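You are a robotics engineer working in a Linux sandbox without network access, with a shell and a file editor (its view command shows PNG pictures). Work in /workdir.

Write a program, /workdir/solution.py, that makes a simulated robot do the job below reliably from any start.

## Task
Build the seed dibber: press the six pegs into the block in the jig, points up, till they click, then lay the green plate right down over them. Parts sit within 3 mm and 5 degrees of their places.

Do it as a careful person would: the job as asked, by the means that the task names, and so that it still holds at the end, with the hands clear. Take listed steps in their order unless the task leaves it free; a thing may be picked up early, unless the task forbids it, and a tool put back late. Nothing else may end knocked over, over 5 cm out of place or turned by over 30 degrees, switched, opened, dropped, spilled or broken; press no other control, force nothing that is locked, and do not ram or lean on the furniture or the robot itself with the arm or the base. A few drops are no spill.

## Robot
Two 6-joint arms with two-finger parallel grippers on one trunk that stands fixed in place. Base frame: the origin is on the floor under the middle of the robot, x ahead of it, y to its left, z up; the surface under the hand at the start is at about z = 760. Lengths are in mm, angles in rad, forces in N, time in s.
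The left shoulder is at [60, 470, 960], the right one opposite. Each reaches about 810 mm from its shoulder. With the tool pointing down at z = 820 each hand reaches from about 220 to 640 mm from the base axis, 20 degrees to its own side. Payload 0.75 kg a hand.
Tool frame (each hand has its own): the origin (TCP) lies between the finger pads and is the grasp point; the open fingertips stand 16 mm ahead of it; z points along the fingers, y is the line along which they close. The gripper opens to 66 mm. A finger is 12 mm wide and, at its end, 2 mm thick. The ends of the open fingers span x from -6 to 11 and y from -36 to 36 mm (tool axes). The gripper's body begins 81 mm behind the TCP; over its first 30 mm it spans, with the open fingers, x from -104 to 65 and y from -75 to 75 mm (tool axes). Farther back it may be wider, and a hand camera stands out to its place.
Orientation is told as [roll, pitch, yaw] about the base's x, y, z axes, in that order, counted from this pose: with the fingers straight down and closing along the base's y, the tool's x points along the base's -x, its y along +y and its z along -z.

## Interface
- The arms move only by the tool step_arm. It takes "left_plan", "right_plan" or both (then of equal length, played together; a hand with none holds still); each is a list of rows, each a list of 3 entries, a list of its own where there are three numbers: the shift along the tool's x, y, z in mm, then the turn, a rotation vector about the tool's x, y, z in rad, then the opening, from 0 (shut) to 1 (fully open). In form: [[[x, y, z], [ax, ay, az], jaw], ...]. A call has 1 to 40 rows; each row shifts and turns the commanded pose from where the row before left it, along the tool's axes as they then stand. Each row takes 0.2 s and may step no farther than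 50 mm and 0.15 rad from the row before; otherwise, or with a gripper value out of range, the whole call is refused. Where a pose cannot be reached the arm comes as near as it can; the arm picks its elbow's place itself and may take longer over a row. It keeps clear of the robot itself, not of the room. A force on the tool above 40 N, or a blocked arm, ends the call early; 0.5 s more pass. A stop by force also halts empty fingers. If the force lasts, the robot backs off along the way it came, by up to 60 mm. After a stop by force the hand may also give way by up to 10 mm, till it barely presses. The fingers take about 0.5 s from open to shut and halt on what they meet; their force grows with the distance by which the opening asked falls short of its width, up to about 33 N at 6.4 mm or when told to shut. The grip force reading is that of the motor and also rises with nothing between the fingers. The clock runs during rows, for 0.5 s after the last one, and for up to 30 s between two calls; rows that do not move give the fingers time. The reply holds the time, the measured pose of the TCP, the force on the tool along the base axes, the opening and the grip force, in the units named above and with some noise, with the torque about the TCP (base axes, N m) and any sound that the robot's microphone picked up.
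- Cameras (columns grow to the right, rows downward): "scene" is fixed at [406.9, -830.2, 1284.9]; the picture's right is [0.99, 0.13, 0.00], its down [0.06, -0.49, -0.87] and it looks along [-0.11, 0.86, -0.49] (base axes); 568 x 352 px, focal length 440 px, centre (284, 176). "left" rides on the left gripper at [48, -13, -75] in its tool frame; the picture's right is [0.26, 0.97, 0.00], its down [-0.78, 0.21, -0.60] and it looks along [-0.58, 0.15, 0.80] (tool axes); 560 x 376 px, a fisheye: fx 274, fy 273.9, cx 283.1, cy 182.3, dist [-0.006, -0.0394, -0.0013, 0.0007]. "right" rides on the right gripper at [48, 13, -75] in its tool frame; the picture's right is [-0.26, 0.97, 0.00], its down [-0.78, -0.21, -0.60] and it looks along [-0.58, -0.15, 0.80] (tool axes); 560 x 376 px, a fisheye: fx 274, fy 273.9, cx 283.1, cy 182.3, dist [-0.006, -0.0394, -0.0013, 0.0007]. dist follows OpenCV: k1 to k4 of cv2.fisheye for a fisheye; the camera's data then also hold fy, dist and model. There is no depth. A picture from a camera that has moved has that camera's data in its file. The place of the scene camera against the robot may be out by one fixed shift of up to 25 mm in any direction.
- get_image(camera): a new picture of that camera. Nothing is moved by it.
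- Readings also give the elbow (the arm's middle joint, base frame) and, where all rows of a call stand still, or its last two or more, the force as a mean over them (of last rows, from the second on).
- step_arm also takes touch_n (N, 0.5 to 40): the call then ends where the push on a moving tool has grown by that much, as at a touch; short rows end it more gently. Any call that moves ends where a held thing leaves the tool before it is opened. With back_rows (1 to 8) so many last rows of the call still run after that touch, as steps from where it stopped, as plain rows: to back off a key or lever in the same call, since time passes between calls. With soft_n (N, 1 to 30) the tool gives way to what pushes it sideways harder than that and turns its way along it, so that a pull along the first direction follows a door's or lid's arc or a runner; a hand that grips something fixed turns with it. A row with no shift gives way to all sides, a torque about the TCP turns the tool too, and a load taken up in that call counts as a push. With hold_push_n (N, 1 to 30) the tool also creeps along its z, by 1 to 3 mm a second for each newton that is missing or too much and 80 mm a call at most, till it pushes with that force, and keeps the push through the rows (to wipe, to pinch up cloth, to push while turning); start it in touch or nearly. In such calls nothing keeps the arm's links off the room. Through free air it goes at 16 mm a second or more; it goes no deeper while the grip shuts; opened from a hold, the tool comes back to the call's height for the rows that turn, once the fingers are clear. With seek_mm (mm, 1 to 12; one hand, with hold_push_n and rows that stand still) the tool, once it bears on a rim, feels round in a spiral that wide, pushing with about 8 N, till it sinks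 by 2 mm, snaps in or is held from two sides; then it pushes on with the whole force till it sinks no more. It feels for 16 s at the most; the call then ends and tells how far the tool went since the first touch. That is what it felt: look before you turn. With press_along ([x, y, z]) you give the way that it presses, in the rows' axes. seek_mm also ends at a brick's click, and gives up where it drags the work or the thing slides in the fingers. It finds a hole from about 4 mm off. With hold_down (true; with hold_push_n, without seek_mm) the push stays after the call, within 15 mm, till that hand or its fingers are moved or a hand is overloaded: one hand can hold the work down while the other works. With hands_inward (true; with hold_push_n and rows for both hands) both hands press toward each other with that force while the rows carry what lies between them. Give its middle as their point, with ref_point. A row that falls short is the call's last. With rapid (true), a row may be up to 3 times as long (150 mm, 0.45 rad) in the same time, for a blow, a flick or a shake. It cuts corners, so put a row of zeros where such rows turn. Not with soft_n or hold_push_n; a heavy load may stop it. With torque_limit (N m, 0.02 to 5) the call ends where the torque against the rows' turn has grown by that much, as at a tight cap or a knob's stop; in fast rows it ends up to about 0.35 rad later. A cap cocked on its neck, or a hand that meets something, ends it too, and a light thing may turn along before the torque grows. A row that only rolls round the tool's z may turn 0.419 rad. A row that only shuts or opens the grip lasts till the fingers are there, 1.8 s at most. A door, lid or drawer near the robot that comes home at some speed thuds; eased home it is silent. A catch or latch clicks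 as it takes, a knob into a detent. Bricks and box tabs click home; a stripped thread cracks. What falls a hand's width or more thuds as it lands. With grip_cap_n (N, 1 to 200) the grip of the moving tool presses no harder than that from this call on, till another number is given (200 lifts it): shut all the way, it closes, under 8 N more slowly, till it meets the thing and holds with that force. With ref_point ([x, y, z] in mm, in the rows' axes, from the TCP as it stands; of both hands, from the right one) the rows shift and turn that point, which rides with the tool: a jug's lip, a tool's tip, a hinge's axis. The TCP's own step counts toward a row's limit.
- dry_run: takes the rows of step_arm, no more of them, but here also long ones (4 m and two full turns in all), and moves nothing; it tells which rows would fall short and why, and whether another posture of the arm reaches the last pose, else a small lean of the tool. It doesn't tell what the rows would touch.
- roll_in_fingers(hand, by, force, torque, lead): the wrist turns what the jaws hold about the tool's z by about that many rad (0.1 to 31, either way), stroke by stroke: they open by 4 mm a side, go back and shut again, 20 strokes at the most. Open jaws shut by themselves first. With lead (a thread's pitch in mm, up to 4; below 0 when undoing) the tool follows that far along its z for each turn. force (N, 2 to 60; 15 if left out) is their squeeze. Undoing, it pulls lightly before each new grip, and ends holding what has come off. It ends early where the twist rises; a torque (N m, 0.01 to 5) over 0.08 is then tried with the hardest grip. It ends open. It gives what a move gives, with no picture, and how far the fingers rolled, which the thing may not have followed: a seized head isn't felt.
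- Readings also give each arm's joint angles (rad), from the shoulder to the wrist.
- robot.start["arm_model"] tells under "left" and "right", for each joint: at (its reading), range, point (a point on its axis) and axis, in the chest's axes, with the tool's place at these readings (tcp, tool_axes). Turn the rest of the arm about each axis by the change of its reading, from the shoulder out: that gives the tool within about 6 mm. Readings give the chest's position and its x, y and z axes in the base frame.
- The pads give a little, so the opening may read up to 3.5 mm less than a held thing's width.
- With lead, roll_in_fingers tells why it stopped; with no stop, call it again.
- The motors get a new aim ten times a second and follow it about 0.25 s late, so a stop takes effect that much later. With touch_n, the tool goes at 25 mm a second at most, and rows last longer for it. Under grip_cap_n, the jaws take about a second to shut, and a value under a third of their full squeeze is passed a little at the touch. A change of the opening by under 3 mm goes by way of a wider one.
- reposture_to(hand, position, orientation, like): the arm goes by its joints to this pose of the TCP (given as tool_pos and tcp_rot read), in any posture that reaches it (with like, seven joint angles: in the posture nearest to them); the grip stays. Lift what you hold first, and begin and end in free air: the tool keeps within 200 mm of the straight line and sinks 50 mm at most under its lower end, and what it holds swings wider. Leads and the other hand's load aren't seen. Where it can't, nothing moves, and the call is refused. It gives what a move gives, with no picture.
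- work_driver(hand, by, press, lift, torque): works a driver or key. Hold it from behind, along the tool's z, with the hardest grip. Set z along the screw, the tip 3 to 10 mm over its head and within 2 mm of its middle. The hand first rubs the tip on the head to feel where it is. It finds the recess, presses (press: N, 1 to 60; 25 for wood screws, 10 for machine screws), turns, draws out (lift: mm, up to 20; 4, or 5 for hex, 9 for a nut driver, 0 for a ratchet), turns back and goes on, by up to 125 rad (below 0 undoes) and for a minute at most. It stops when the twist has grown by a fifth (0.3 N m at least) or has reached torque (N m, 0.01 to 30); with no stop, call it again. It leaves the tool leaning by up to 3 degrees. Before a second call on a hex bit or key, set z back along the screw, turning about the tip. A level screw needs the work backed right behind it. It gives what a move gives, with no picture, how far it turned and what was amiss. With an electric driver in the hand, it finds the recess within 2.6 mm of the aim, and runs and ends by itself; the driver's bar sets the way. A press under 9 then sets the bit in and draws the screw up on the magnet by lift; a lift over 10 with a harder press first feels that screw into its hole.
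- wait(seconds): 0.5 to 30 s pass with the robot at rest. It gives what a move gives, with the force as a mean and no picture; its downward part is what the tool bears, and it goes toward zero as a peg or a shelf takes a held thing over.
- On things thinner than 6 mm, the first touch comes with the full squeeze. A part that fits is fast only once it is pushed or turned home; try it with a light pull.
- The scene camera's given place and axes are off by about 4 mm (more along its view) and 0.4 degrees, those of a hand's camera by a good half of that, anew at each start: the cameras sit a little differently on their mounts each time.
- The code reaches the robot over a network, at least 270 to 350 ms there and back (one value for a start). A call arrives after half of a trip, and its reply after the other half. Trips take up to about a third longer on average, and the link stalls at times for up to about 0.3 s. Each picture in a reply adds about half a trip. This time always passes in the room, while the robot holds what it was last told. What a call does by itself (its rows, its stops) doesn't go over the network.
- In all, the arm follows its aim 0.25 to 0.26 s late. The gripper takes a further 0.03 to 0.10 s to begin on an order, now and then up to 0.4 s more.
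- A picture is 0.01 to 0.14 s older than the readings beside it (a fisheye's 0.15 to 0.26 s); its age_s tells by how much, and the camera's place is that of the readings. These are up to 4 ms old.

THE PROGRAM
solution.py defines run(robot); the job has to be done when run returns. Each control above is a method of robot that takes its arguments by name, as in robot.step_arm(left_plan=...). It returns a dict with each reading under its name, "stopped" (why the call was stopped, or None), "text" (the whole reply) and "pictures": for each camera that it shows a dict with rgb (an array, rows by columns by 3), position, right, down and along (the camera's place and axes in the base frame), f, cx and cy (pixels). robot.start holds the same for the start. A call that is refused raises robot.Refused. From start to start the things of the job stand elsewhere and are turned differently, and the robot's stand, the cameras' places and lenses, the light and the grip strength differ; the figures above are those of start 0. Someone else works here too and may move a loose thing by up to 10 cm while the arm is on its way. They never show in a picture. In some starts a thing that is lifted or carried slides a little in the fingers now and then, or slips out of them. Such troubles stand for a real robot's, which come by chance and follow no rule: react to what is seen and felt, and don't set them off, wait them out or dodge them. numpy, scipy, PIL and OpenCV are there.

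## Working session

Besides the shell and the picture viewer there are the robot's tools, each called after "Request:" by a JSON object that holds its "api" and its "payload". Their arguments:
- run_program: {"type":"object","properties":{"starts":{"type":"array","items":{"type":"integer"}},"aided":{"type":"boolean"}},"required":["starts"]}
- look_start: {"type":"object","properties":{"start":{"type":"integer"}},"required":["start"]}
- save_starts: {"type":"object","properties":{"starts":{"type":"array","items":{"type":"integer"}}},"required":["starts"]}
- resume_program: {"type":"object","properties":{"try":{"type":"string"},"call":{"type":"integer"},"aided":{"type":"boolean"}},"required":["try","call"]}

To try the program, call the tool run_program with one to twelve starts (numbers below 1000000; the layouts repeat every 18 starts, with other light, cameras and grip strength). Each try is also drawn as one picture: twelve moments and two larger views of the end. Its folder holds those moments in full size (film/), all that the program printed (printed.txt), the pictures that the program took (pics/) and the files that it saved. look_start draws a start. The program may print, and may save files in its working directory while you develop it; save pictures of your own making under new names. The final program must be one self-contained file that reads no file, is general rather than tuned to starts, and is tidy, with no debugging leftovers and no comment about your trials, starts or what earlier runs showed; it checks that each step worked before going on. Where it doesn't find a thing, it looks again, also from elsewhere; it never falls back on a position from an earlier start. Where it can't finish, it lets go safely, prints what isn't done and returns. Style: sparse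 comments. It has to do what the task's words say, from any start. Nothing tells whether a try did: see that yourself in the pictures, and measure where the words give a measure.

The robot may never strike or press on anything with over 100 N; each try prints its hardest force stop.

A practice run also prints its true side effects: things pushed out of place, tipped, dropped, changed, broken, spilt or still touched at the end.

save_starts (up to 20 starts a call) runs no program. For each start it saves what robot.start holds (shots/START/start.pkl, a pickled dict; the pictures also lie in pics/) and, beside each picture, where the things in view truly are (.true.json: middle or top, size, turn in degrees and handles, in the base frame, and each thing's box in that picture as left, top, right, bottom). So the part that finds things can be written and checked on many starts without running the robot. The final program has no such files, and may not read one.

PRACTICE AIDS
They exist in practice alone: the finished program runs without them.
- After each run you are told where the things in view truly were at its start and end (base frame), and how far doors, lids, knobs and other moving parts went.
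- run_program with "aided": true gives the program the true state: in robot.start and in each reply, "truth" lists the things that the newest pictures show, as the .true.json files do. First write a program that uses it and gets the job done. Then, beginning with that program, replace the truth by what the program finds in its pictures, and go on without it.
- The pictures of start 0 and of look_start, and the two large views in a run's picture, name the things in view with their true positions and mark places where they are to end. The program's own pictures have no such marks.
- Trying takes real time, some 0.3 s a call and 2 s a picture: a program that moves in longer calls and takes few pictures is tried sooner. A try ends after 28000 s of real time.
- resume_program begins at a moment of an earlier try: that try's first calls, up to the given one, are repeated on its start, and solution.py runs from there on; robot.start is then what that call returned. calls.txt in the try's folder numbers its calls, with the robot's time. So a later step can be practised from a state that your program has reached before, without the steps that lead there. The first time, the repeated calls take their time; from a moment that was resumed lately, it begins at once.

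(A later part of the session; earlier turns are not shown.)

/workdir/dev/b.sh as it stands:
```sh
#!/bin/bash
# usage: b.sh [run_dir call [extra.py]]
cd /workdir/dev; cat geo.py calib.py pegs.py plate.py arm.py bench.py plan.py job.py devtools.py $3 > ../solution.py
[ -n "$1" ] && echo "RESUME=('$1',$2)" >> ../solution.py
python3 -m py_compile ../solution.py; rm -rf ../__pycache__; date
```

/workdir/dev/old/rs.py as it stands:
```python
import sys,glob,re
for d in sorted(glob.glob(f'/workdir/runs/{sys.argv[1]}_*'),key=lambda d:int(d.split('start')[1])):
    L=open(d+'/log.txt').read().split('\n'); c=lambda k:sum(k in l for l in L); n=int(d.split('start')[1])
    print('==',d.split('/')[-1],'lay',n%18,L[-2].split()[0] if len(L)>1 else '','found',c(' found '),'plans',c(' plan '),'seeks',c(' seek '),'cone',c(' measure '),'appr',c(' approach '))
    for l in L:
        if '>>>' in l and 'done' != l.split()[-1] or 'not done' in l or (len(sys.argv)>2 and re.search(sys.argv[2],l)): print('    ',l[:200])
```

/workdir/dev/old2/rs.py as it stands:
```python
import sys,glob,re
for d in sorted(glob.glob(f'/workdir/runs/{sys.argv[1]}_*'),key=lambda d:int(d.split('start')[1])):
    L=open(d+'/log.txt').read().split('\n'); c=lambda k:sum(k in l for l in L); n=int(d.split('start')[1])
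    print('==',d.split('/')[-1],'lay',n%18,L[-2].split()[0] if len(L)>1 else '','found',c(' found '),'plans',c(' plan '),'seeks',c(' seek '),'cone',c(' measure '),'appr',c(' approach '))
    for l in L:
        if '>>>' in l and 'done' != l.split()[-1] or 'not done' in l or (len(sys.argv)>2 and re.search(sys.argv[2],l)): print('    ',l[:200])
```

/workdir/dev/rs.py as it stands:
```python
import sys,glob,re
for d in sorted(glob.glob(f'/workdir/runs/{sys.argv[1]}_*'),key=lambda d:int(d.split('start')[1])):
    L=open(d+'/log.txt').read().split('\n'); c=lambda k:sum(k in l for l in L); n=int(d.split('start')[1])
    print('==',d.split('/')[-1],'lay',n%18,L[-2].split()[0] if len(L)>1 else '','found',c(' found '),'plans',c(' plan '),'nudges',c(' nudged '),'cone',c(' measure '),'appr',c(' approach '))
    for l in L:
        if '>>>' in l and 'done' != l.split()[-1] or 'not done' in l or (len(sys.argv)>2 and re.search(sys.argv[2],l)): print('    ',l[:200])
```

View /workdir/pics/m1.png

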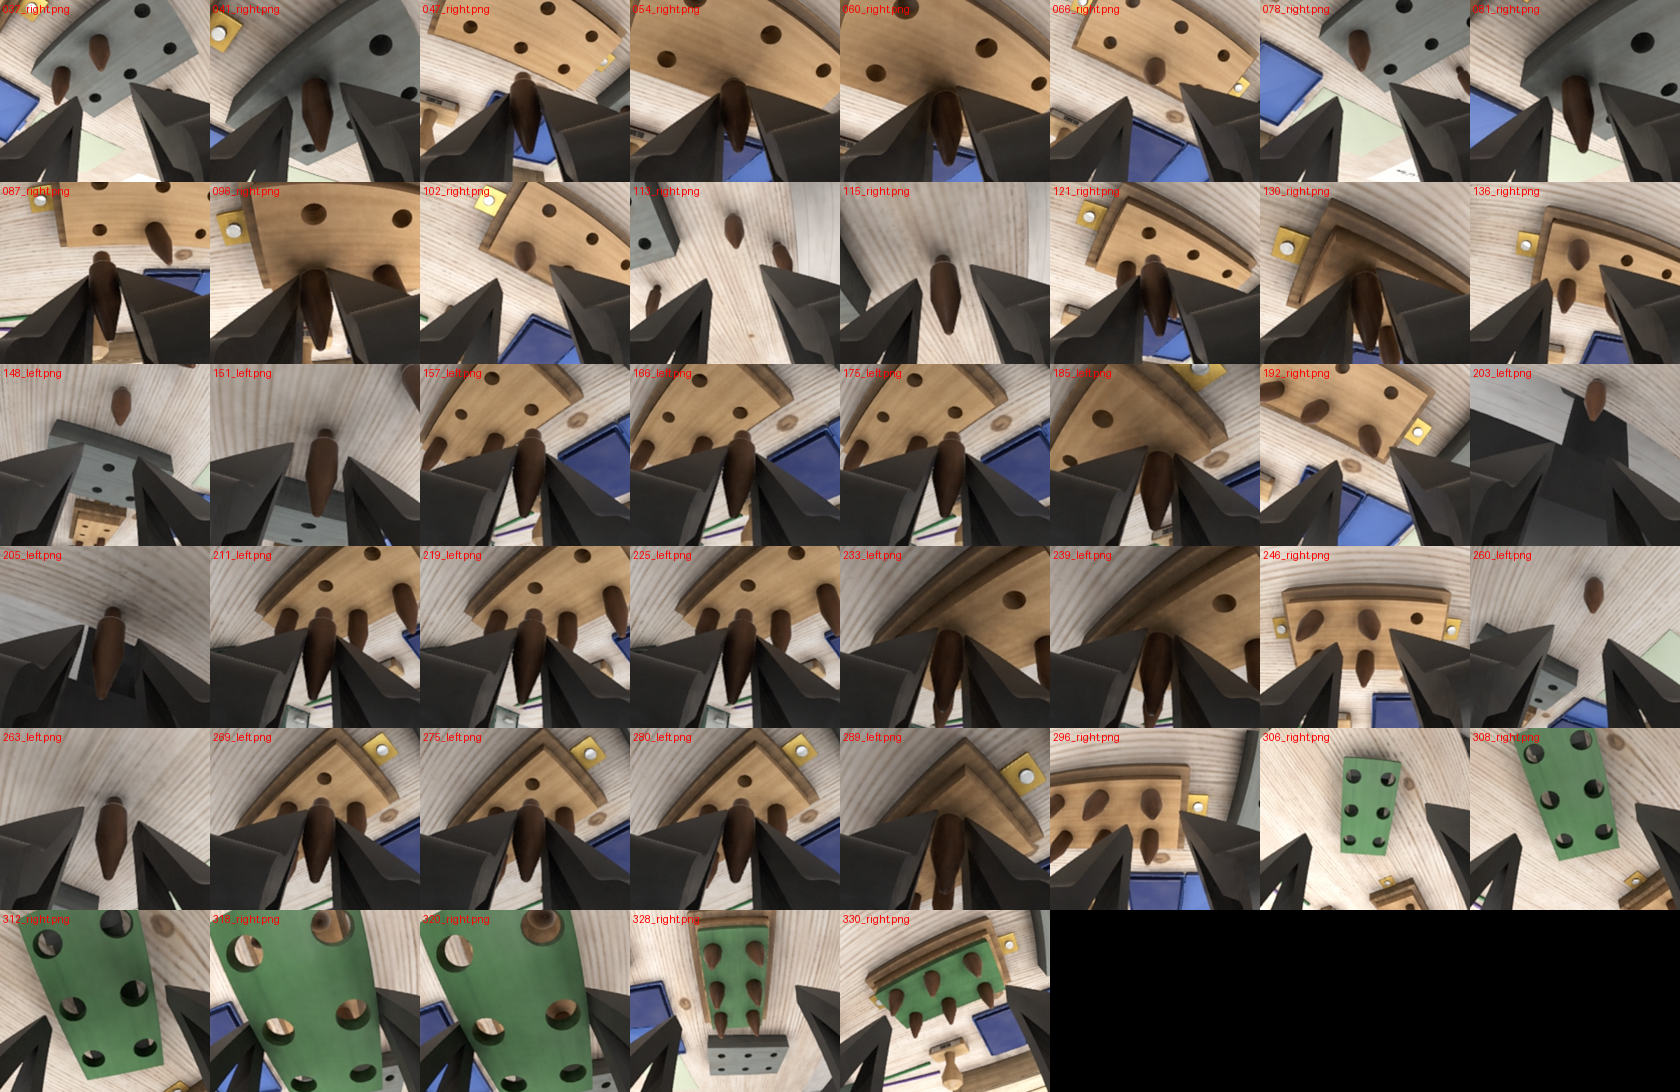

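Request:
{"api": "run_program", "payload": {"starts": [69,72,73,74,75,76,77,78]}}

```text
start 69: the program ran to its end; ended at 453 s after 199 calls; force stops 0; side effects: none; picture: runs/031_start69/film.png
truly, at the start (base frame, mm): depth plate middle [459.0, -306.0, 783.0], turned -78.0 degrees; dibber peg middle [305.0, 142.0, 786.0], turned 157.0 degrees; dibber peg middle [425.0, 163.0, 786.0], turned -35.0 degrees; dibber peg middle [461.0, 199.0, 786.0], turned -61.0 degrees; dibber peg middle [296.0, 90.0, 786.0], turned 180.0 degrees; dibber peg middle [348.0, 124.0, 786.0], turned 167.0 degrees; dibber peg middle [507.0, 30.0, 800.0], turned -95.0 degrees; peg rack middle [467.0, 54.0, 773.0], turned -95.0 degrees; dibber block middle [465.0, -100.0, 778.0], turned -90.0 degrees; plate rest middle [459.0, -306.0, 769.0], turned -78.0 degrees; rubber stamp middle [600.0, -150.0, 799.0], turned -90.0 degrees; mount board card middle [615.0, 140.0, 761.0], turned -87.0 degrees; ink pad lid middle [605.0, 17.0, 762.0], turned to 180.0 degrees (shut 0.0, open 180.0); ink pad middle [605.0, -57.0, 766.0], turned 0.0 degrees; blunt pencil middle [630.0, -278.0, 763.0], turned -86.0 degrees; blunt pencil middle [660.0, -278.0, 763.0], turned -93.0 degrees
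truly, at the end (base frame, mm): depth plate middle [464.0, -99.0, 795.0], turned -90.0 degrees; dibber peg middle [482.0, -140.0, 804.0], turned 81.0 degrees; dibber peg middle [482.0, -59.0, 804.0], turned -143.0 degrees; dibber peg middle [446.0, -59.0, 804.0], turned -41.0 degrees; dibber peg middle [446.0, -139.0, 804.0], turned 134.0 degrees; dibber peg middle [482.0, -100.0, 805.0], turned 120.0 degrees; dibber peg middle [446.0, -100.0, 804.0], turned -151.0 degrees; plate rest middle [459.0, -306.0, 769.0], turned -78.0 degrees; sharpener crank middle [650.0, -499.0, 818.0], turned to 0.0 degrees (shut 0.0, open 360.0); shavings tray middle [650.0, -420.0, 790.0], turned -90.0 degrees; blunt pencil middle [630.0, -278.0, 763.0], turned -86.0 degrees
truly, parts that move: ink pad lid turns from 0 (shut) to 180 (open) degrees: 180 at the start, 180 to 180 on the way, 180 at the end; front left nail slides from 0 (shut) to 20 (open) mm: 0 at the start, 0 to 0 on the way, 0 at the end; front right nail slides from 0 (shut) to 20 (open) mm: 0 at the start, 0 to 0 on the way, 0 at the end; paper drawer slides from 0 (shut) to 330 (open) mm: 0 at the start, 0 to 0 on the way, 0 at the end; sharpener crank turns from 0 (shut) to 360 (open) degrees: 0 at the start, 0 to 0 on the way, 0 at the end
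Setback: TEST turned
The dibber is built.

start 72: the program ran to its end; ended at 510 s after 219 calls; force stops 0; side effects: none; picture: runs/031_start72/film.png
truly, at the start (base frame, mm): depth plate middle [488.0, -303.0, 783.0], turned -94.0 degrees; dibber peg middle [339.0, 142.0, 786.0], turned 18.0 degrees; dibber peg middle [469.0, 207.0, 800.0], turned -87.0 degrees; dibber peg middle [511.0, 210.0, 800.0], turned -87.0 degrees; dibber peg middle [299.0, 43.0, 786.0], turned -116.0 degrees; dibber peg middle [382.0, 69.0, 786.0], turned -67.0 degrees; dibber peg middle [494.0, 41.0, 786.0], turned 75.0 degrees; dibber block middle [465.0, -50.0, 778.0], turned -90.0 degrees; plate rest middle [488.0, -303.0, 769.0], turned -94.0 degrees; rubber stamp middle [600.0, -100.0, 799.0], turned -90.0 degrees
truly, at the end (base frame, mm): depth plate middle [464.0, -50.0, 795.0], turned -90.0 degrees; dibber peg middle [446.0, -50.0, 805.0], turned -46.0 degrees; dibber peg middle [483.0, -10.0, 804.0], turned -160.0 degrees; dibber peg middle [446.0, -10.0, 804.0], turned -37.0 degrees; dibber peg middle [447.0, -91.0, 804.0], turned -128.0 degrees; dibber peg middle [482.0, -51.0, 804.0], turned -124.0 degrees; dibber peg middle [482.0, -91.0, 804.0], turned -14.0 degrees; plate rest middle [488.0, -303.0, 769.0], turned -93.0 degrees; sharpener crank middle [650.0, -449.0, 818.0], turned to 0.0 degrees (shut 0.0, open 360.0); shavings tray middle [650.0, -370.0, 790.0], turned -90.0 degrees; scribbled paper sheet middle [669.0, 466.0, 760.0], its own corners [[589.0, 566.0, 760.0], [601.0, 357.0, 760.0], [749.0, 365.0, 760.0], [737.0, 575.0, 760.0]], 100% lying open; peg rack middle [469.0, 188.0, 773.0], turned -86.0 degrees
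truly, parts that move: ink pad lid turns from 0 (shut) to 180 (open) degrees: 180 at the start, 180 to 180 on the way, 180 at the end; front left nail slides from 0 (shut) to 20 (open) mm: 0 at the start, 0 to 0 on the way, 0 at the end; paper drawer slides from 0 (shut) to 330 (open) mm: 0 at the start, 0 to 0 on the way, 0 at the end; back left nail slides from 0 (shut) to 20 (open) mm: 0 at the start, 0 to 0 on the way, 0 at the end; front right nail slides from 0 (shut) to 20 (open) mm: 0 at the start, 0 to 0 on the way, 0 at the end; sharpener crank turns from 0 (shut) to 360 (open) degrees: 0 at the start, 0 to 0 on the way, 0 at the end
Setback: TEST turned
The dibber is built.

start 73: the program ran to its end; ended at 495 s after 218 calls; force stops 0; side effects: none; picture: runs/031_start73/film.png
truly, at the start (base frame, mm): depth plate middle [378.0, -259.0, 783.0], turned -75.0 degrees; dibber peg middle [269.0, 53.0, 786.0], turned -36.0 degrees; dibber peg middle [313.0, 126.0, 767.0], turned 37.0 degrees; dibber peg middle [388.0, 135.0, 786.0], turned 92.0 degrees; dibber peg middle [327.0, -24.0, 786.0], turned 86.0 degrees; dibber peg middle [365.0, 42.0, 800.0], turned -56.0 degrees; dibber peg middle [472.0, 50.0, 786.0], turned 152.0 degrees; peg rack middle [354.0, 60.0, 773.0], turned -56.0 degrees; plate rest middle [378.0, -259.0, 769.0], turned -75.0 degrees; dibber block middle [415.0, -100.0, 778.0], turned -90.0 degrees; mount board card middle [565.0, 140.0, 761.0], turned -87.0 degrees; rubber stamp middle [550.0, -150.0, 799.0], turned -90.0 degrees; ink pad lid middle [555.0, 17.0, 762.0], turned to 180.0 degrees (shut 0.0, open 180.0); ink pad middle [555.0, -57.0, 766.0], turned 0.0 degrees; blunt pencil middle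 [580.0, -278.0, 763.0], turned -86.0 degrees; blunt pencil middle [610.0, -278.0, 763.0], turned -93.0 degrees
truly, at the end (base frame, mm): depth plate middle [416.0, -101.0, 795.0], turned -90.0 degrees; dibber peg middle [433.0, -141.0, 804.0], turned -32.0 degrees; dibber peg middle [433.0, -101.0, 804.0], turned 39.0 degrees; dibber peg middle [398.0, -61.0, 804.0], turned 123.0 degrees; dibber peg middle [398.0, -101.0, 804.0], turned 70.0 degrees; dibber peg middle [397.0, -141.0, 804.0], turned -131.0 degrees; dibber peg middle [434.0, -61.0, 805.0], turned 128.0 degrees; sharpener crank middle [600.0, -499.0, 818.0], turned to 0.0 degrees (shut 0.0, open 360.0); plate rest middle [378.0, -259.0, 769.0], turned -75.0 degrees; shavings tray middle [600.0, -420.0, 790.0], turned -90.0 degrees; blunt pencil middle [580.0, -278.0, 763.0], turned -86.0 degrees; blunt pencil middle [610.0, -278.0, 763.0], turned -93.0 degrees
truly, parts that move: ink pad lid turns from 0 (shut) to 180 (open) degrees: 180 at the start, 180 to 180 on the way, 180 at the end; front left nail slides from 0 (shut) to 20 (open) mm: 0 at the start, 0 to 0 on the way, 0 at the end; front right nail slides from 0 (shut) to 20 (open) mm: 0 at the start, 0 to 0 on the way, 0 at the end; sharpener crank turns from 0 (shut) to 360 (open) degrees: 0 at the start, 0 to 0 on the way, 0 at the end
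Setback: TEST turned
The dibber is built.

start 74: the program ran to its end; ended at 445 s after 198 calls; force stops 0; side effects: none; picture: runs/031_start74/film.png
truly, at the start (base frame, mm): depth plate middle [353.0, -383.0, 783.0], turned -128.0 degrees; dibber peg middle [300.0, 105.0, 786.0], turned 159.0 degrees; dibber peg middle [398.0, 115.0, 786.0], turned 106.0 degrees; dibber peg middle [487.0, 130.0, 786.0], turned -70.0 degrees; dibber peg middle [310.0, -15.0, 800.0], turned -79.0 degrees; dibber peg middle [351.0, -7.0, 800.0], turned -79.0 degrees; dibber peg middle [424.0, -2.0, 786.0], turned 169.0 degrees; peg rack middle [347.0, 13.0, 773.0], turned -79.0 degrees; mount board card middle [565.0, 90.0, 761.0], turned -87.0 degrees; dibber block middle [415.0, -150.0, 778.0], turned -90.0 degrees; plate rest middle [353.0, -383.0, 769.0], turned -128.0 degrees; ink pad lid middle [555.0, -33.0, 762.0], turned to 180.0 degrees (shut 0.0, open 180.0); rubber stamp middle [550.0, -200.0, 799.0], turned -90.0 degrees; ink pad middle [555.0, -107.0, 766.0], turned 0.0 degrees; blunt pencil middle [580.0, -328.0, 763.0], turned -86.0 degrees; blunt pencil middle [610.0, -328.0, 763.0], turned -93.0 degrees
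truly, at the end (base frame, mm): depth plate middle [416.0, -150.0, 795.0], turned -89.0 degrees; dibber peg middle [433.0, -111.0, 804.0], turned 127.0 degrees; dibber peg middle [397.0, -111.0, 804.0], turned 44.0 degrees; dibber peg middle [433.0, -150.0, 804.0], turned -180.0 degrees; dibber peg middle [397.0, -151.0, 804.0], turned -95.0 degrees; dibber peg middle [398.0, -191.0, 804.0], turned -96.0 degrees; dibber peg middle [434.0, -190.0, 805.0], turned -29.0 degrees; plate rest middle [353.0, -383.0, 769.0], turned -128.0 degrees; sharpener crank middle [600.0, -549.0, 818.0], turned to 0.0 degrees (shut 0.0, open 360.0); shavings tray middle [600.0, -470.0, 790.0], turned -90.0 degrees; blunt pencil middle [580.0, -328.0, 763.0], turned -86.0 degrees; blunt pencil middle [610.0, -328.0, 763.0], turned -93.0 degrees; dibber block middle [415.0, -151.0, 778.0], turned -90.0 degrees; rubber stamp middle [550.0, -200.0, 799.0], turned -90.0 degrees
truly, parts that move: ink pad lid turns from 0 (shut) to 180 (open) degrees: 180 at the start, 180 to 180 on the way, 180 at the end; front left nail slides from 0 (shut) to 20 (open) mm: 0 at the start, 0 to 0 on the way, 0 at the end; front right nail slides from 0 (shut) to 20 (open) mm: 0 at the start, 0 to 0 on the way, 0 at the end; sharpener crank turns from 0 (shut) to 360 (open) degrees: 0 at the start, 0 to 0 on the way, 0 at the end
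Setback: TEST turned
The dibber is built.

start 75: the program ran to its end; ended at 437 s after 195 calls; force stops 0; side effects: none; picture: runs/031_start75/film.png
truly, at the start (base frame, mm): depth plate middle [410.0, -303.0, 783.0], turned -98.0 degrees; dibber peg middle [326.0, 190.0, 786.0], turned -144.0 degrees; dibber peg middle [357.0, 87.0, 800.0], turned -85.0 degrees; dibber peg middle [479.0, 165.0, 786.0], turned -134.0 degrees; dibber peg middle [318.0, 42.0, 800.0], turned -85.0 degrees; dibber peg middle [360.0, 45.0, 800.0], turned -85.0 degrees; dibber peg middle [476.0, 39.0, 786.0], turned 51.0 degrees; peg rack middle [358.0, 66.0, 773.0], turned -85.0 degrees; dibber block middle [415.0, -100.0, 778.0], turned -90.0 degrees; ink pad lid middle [555.0, 17.0, 762.0], turned to 180.0 degrees (shut 0.0, open 180.0); mount board card middle [565.0, 140.0, 761.0], turned -87.0 degrees; ink pad middle [555.0, -57.0, 766.0], turned 0.0 degrees; plate rest middle [410.0, -303.0, 769.0], turned -98.0 degrees; rubber stamp middle [550.0, -150.0, 799.0], turned -90.0 degrees; front left nail middle [680.0, 61.0, 829.0], slid to 0.0 (shut 0.0, open 20.0); front bottom slat middle [680.0, -60.0, 813.0], turned -90.0 degrees
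truly, at the end (base frame, mm): depth plate middle [415.0, -99.0, 795.0], turned -90.0 degrees; dibber peg middle [396.0, -59.0, 805.0], turned 170.0 degrees; dibber peg middle [396.0, -100.0, 804.0], turned -101.0 degrees; dibber peg middle [432.0, -59.0, 805.0], turned -163.0 degrees; dibber peg middle [433.0, -99.0, 804.0], turned -100.0 degrees; dibber peg middle [433.0, -139.0, 804.0], turned -90.0 degrees; dibber peg middle [397.0, -139.0, 804.0], turned -11.0 degrees; plate rest middle [410.0, -303.0, 769.0], turned -98.0 degrees; sharpener crank middle [600.0, -499.0, 818.0], turned to 0.0 degrees (shut 0.0, open 360.0); shavings tray middle [600.0, -420.0, 790.0], turned -90.0 degrees; blunt pencil middle [580.0, -278.0, 763.0], turned -86.0 degrees; blunt pencil middle [610.0, -278.0, 763.0], turned -93.0 degrees
truly, parts that move: ink pad lid turns from 0 (shut) to 180 (open) degrees: 180 at the start, 180 to 180 on the way, 180 at the end; front left nail slides from 0 (shut) to 20 (open) mm: 0 at the start, 0 to 0 on the way, 0 at the end; front right nail slides from 0 (shut) to 20 (open) mm: 0 at the start, 0 to 0 on the way, 0 at the end; sharpener crank turns from 0 (shut) to 360 (open) degrees: 0 at the start, 0 to 0 on the way, 0 at the end; kitchen scale tare button slides from 0 (shut) to 2 (open) mm: -0 at the start, -0 to -0 on the way, -0 at the end
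Setback: TEST turned
The dibber is built.

start 76: the program ran to its end; ended at 401 s after 181 calls; force stops 0; side effects: none; picture: runs/031_start76/film.png
truly, at the start (base frame, mm): depth plate middle [403.0, -412.0, 783.0], turned -85.0 degrees; dibber peg middle [326.0, 7.0, 786.0], turned 121.0 degrees; dibber peg middle [437.0, 87.0, 786.0], turned 113.0 degrees; dibber peg middle [476.0, 75.0, 786.0], turned -127.0 degrees; dibber peg middle [349.0, -59.0, 786.0], turned 177.0 degrees; dibber peg middle [437.0, -73.0, 786.0], turned -100.0 degrees; dibber peg middle [508.0, -65.0, 786.0], turned 9.0 degrees; peg rack middle [430.0, -10.0, 773.0], turned -90.0 degrees; dibber block middle [465.0, -200.0, 778.0], turned -90.0 degrees; plate rest middle [403.0, -412.0, 769.0], turned -85.0 degrees; ink pad lid middle [605.0, -83.0, 762.0], turned to 180.0 degrees (shut 0.0, open 180.0); mount board card middle [615.0, 40.0, 761.0], turned -87.0 degrees; ink pad middle [605.0, -157.0, 766.0], turned 0.0 degrees; rubber stamp middle [600.0, -250.0, 799.0], turned -90.0 degrees; blunt pencil middle [630.0, -378.0, 763.0], turned -86.0 degrees; blunt pencil middle [660.0, -378.0, 763.0], turned -93.0 degrees
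truly, at the end (base frame, mm): depth plate middle [466.0, -200.0, 795.0], turned -90.0 degrees; dibber peg middle [484.0, -160.0, 805.0], turned 130.0 degrees; dibber peg middle [484.0, -200.0, 804.0], turned 159.0 degrees; dibber peg middle [484.0, -240.0, 804.0], turned -66.0 degrees; dibber peg middle [447.0, -240.0, 804.0], turned 89.0 degrees; dibber peg middle [448.0, -160.0, 804.0], turned -171.0 degrees; dibber peg middle [447.0, -200.0, 804.0], turned 10.0 degrees; plate rest middle [402.0, -412.0, 769.0], turned -85.0 degrees; sharpener crank middle [650.0, -599.0, 818.0], turned to 0.0 degrees (shut 0.0, open 360.0); shavings tray middle [650.0, -520.0, 790.0], turned -90.0 degrees; dibber block middle [466.0, -200.0, 778.0], turned -90.0 degrees; blunt pencil middle [630.0, -378.0, 763.0], turned -86.0 degrees; blunt pencil middle [660.0, -378.0, 763.0], turned -93.0 degrees; rubber stamp middle [600.0, -250.0, 799.0], turned -90.0 degrees
truly, parts that move: ink pad lid turns from 0 (shut) to 180 (open) degrees: 180 at the start, 180 to 180 on the way, 180 at the end; front left nail slides from 0 (shut) to 20 (open) mm: 0 at the start, 0 to 0 on the way, 0 at the end; front right nail slides from 0 (shut) to 20 (open) mm: 0 at the start, 0 to 0 on the way, 0 at the end; paper drawer slides from 0 (shut) to 330 (open) mm: 0 at the start, 0 to 0 on the way, 0 at the end; sharpener crank turns from 0 (shut) to 360 (open) degrees: 0 at the start, 0 to 0 on the way, 0 at the end
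Setback: TEST turned
The dibber is built.

start 77: the program ran to its end; ended at 472 s after 201 calls; force stops 0; side effects: none; picture: runs/031_start77/film.png
truly, at the start (base frame, mm): depth plate middle [379.0, -358.0, 783.0], turned -126.0 degrees; dibber peg middle [302.0, 105.0, 786.0], turned 157.0 degrees; dibber peg middle [380.0, 61.0, 800.0], turned -90.0 degrees; dibber peg middle [420.0, 116.0, 786.0], turned 165.0 degrees; dibber peg middle [349.0, -36.0, 786.0], turned 41.0 degrees; dibber peg middle [390.0, -37.0, 767.0], turned 0.0 degrees; dibber peg middle [501.0, 34.0, 786.0], turned -180.0 degrees; peg rack middle [380.0, 40.0, 773.0], turned -90.0 degrees; dibber block middle [415.0, -150.0, 778.0], turned -90.0 degrees; rubber stamp middle [550.0, -200.0, 799.0], turned -90.0 degrees; plate rest middle [379.0, -358.0, 769.0], turned -126.0 degrees; mount board card middle [565.0, 90.0, 761.0], turned -87.0 degrees; ink pad lid middle [555.0, -33.0, 762.0], turned to 180.0 degrees (shut 0.0, open 180.0); ink pad middle [555.0, -107.0, 766.0], turned 0.0 degrees; blunt pencil middle [580.0, -328.0, 763.0], turned -86.0 degrees; front right nail middle [680.0, -231.0, 829.0], slid to 0.0 (shut 0.0, open 20.0)
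truly, at the end (base frame, mm): depth plate middle [414.0, -149.0, 795.0], turned -90.0 degrees; dibber peg middle [397.0, -189.0, 804.0], turned 112.0 degrees; dibber peg middle [432.0, -190.0, 804.0], turned 165.0 degrees; dibber peg middle [396.0, -109.0, 804.0], turned 45.0 degrees; dibber peg middle [432.0, -150.0, 804.0], turned 30.0 degrees; dibber peg middle [397.0, -149.0, 804.0], turned -4.0 degrees; dibber peg middle [433.0, -109.0, 804.0], turned 134.0 degrees; plate rest middle [379.0, -358.0, 769.0], turned -126.0 degrees; sharpener crank middle [600.0, -549.0, 818.0], turned to 0.0 degrees (shut 0.0, open 360.0); shavings tray middle [600.0, -470.0, 790.0], turned -90.0 degrees; blunt pencil middle [580.0, -328.0, 763.0], turned -86.0 degrees; blunt pencil middle [610.0, -328.0, 763.0], turned -93.0 degrees; dibber block middle [415.0, -149.0, 778.0], turned -90.0 degrees; rubber stamp middle [550.0, -200.0, 799.0], turned -90.0 degrees
truly, parts that move: ink pad lid turns from 0 (shut) to 180 (open) degrees: 180 at the start, 180 to 180 on the way, 180 at the end; front right nail slides from 0 (shut) to 20 (open) mm: 0 at the start, 0 to 0 on the way, 0 at the end; front left nail slides from 0 (shut) to 20 (open) mm: 0 at the start, 0 to 0 on the way, 0 at the end; back left nail slides from 0 (shut) to 20 (open) mm: 0 at the start, 0 to 0 on the way, 0 at the end; sharpener crank turns from 0 (shut) to 360 (open) degrees: 0 at the start, 0 to 0 on the way, 0 at the end
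Setback: TEST turned
The dibber is built.

start 78: the program ran to its end; ended at 489 s after 222 calls; force stops 0; side effects: none; picture: runs/031_start78/film.png
truly, at the start (base frame, mm): depth plate middle [296.0, -320.0, 783.0], turned -64.0 degrees; dibber peg middle [300.0, 99.0, 800.0], turned -93.0 degrees; dibber peg middle [342.0, 97.0, 800.0], turned -93.0 degrees; dibber peg middle [493.0, 51.0, 786.0], turned -83.0 degrees; dibber peg middle [298.0, 57.0, 800.0], turned -93.0 degrees; dibber peg middle [365.0, -61.0, 786.0], turned -126.0 degrees; dibber peg middle [456.0, -7.0, 768.0], turned 18.0 degrees; dibber block middle [415.0, -150.0, 778.0], turned -90.0 degrees; plate rest middle [296.0, -320.0, 769.0], turned -64.0 degrees; peg rack middle [341.0, 76.0, 773.0], turned -93.0 degrees; rubber stamp middle [550.0, -200.0, 799.0], turned -90.0 degrees; ink pad middle [555.0, -107.0, 766.0], turned 0.0 degrees; blunt pencil middle [580.0, -328.0, 763.0], turned -86.0 degrees; blunt pencil middle [610.0, -328.0, 763.0], turned -93.0 degrees; ink pad lid middle [555.0, -33.0, 762.0], turned to 180.0 degrees (shut 0.0, open 180.0); front bottom slat middle [680.0, -110.0, 813.0], turned -90.0 degrees
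truly, at the end (base frame, mm): depth plate middle [414.0, -149.0, 795.0], turned -90.0 degrees; dibber peg middle [432.0, -149.0, 805.0], turned -137.0 degrees; dibber peg middle [396.0, -149.0, 804.0], turned 166.0 degrees; dibber peg middle [396.0, -109.0, 804.0], turned -145.0 degrees; dibber peg middle [396.0, -189.0, 805.0], turned 146.0 degrees; dibber peg middle [432.0, -190.0, 804.0], turned -156.0 degrees; dibber peg middle [432.0, -109.0, 804.0], turned -127.0 degrees; plate rest middle [296.0, -320.0, 769.0], turned -64.0 degrees; sharpener crank middle [600.0, -549.0, 818.0], turned to 0.0 degrees (shut 0.0, open 360.0); shavings tray middle [600.0, -470.0, 790.0], turned -90.0 degrees; blunt pencil middle [580.0, -328.0, 763.0], turned -86.0 degrees; blunt pencil middle [610.0, -328.0, 763.0], turned -93.0 degrees; rubber stamp middle [550.0, -200.0, 799.0], turned -90.0 degrees; dibber block middle [414.0, -149.0, 778.0], turned -90.0 degrees
truly, parts that move: ink pad lid turns from 0 (shut) to 180 (open) degrees: 180 at the start, 180 to 180 on the way, 180 at the end; sharpener crank turns from 0 (shut) to 360 (open) degrees: 0 at the start, 0 to 0 on the way, 0 at the end; front left nail slides from 0 (shut) to 20 (open) mm: 0 at the start, 0 to 0 on the way, 0 at the end; front right nail slides from 0 (shut) to 20 (open) mm: 0 at the start, 0 to 0 on the way, 0 at the end; back left nail slides from 0 (shut) to 20 (open) mm: 0 at the start, 0 to 0 on the way, 0 at the end
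Setback: TEST turned
The dibber is built.
```

```bash
cd /workdir/dev; python3 rs.py 031 | grep -v "built\|TEST"; grep -h " laid " ../runs/0{29,31}_*/log.txt | cut -c1-70; for d in ../runs/0{29,31}_*; do grep -c " entered " $d/log.txt; done | xargs; ./b.sh
```

```text
== 031_start69 lay 15 199/452 found 7 plans 7 nudges 4 cone 1 appr 26
== 031_start72 lay 0 219/510 found 7 plans 7 nudges 2 cone 0 appr 33
== 031_start73 lay 1 218/495 found 7 plans 9 nudges 2 cone 0 appr 32
== 031_start74 lay 2 198/444 found 7 plans 7 nudges 2 cone 0 appr 33
== 031_start75 lay 3 195/436 found 7 plans 7 nudges 3 cone 0 appr 27
== 031_start76 lay 4 181/401 found 7 plans 7 nudges 0 cone 0 appr 27
== 031_start77 lay 5 201/472 found 7 plans 7 nudges 3 cone 1 appr 25
== 031_start78 lay 6 222/489 found 7 plans 8 nudges 4 cone 0 appr 37
178/388 laid [-0.2 -0.1  2.2] [-0.8  1.3  0.1] 0.44
160/333 laid [-0.6 -1.2 -0. ] [2.  0.8 0.2] 0.49
151/317 laid [ 0.  -5.9 -0.9] [0.7 5.1 0.9] 0.03
174/362 laid [-0.1  0.1  0.6] [-0.1  0.4 -0.1] 0.56
173/375 laid [-0.2  0.9 -0.4] [-0.3  0.4 -0.2] 0.54
188/405 laid [ 1.6  0.5 -1. ] [-2.6 -1.1  0. ] 0.5
171/378 laid [ 0.1 -1.1  0.2] [2.3 0.3 0.8] 0.49
231/524 laid [-0.2  0.1  0.4] [-0.3  0.6 -0.3] 0.56
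199/430 laid [ 0.   1.1 -0.1] [-0.2 -0.3  0.2] 0.57
178/380 laid [ 0.4 -0.   0.4] [-1.2  0.5 -0.3] 0.53
165/359 laid [ 0.2  1.  -0.2] [-2.2 -0.3 -0.2] 0.51
155/338 laid [ 1.4 -0.7  0.3] [-0.1  0.6  0.4] 0.49
165/372 laid [ 0.1 -0.1  0.5] [-0.2  0.9 -0.2] 0.55
198/447 laid [0.4 0.2 0.4] [-0.2  0.6  0.2] 0.6
218/504 laid [-0.1 -0.4  0.7] [-0.6  0.5 -0.3] 0.6
217/490 laid [ 0.2 -0.1  0.3] [-0.2  0.2  0.3] 0.57
197/440 laid [ 2.   0.9 -1.1] [-2.8 -0.5 -0.8] 0.52
194/431 laid [-0.6  0.9  0.9] [-0.3  0.9  0.2] 0.56
180/396 laid [1.1 0.4 0.2] [-0.4  0.1  0.6] 0.54
200/467 laid [-0.2  0.1  0. ] [-0.3  0.4 -0.3] 0.6
221/485 laid [-0.2  1.7  0.7] [-0.4  0.6 -0.1] 0.59
6 6 6 6 7 6 9 6 6 6 6 7 6 7 8 8 8 7 8 9
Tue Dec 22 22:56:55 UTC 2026
```

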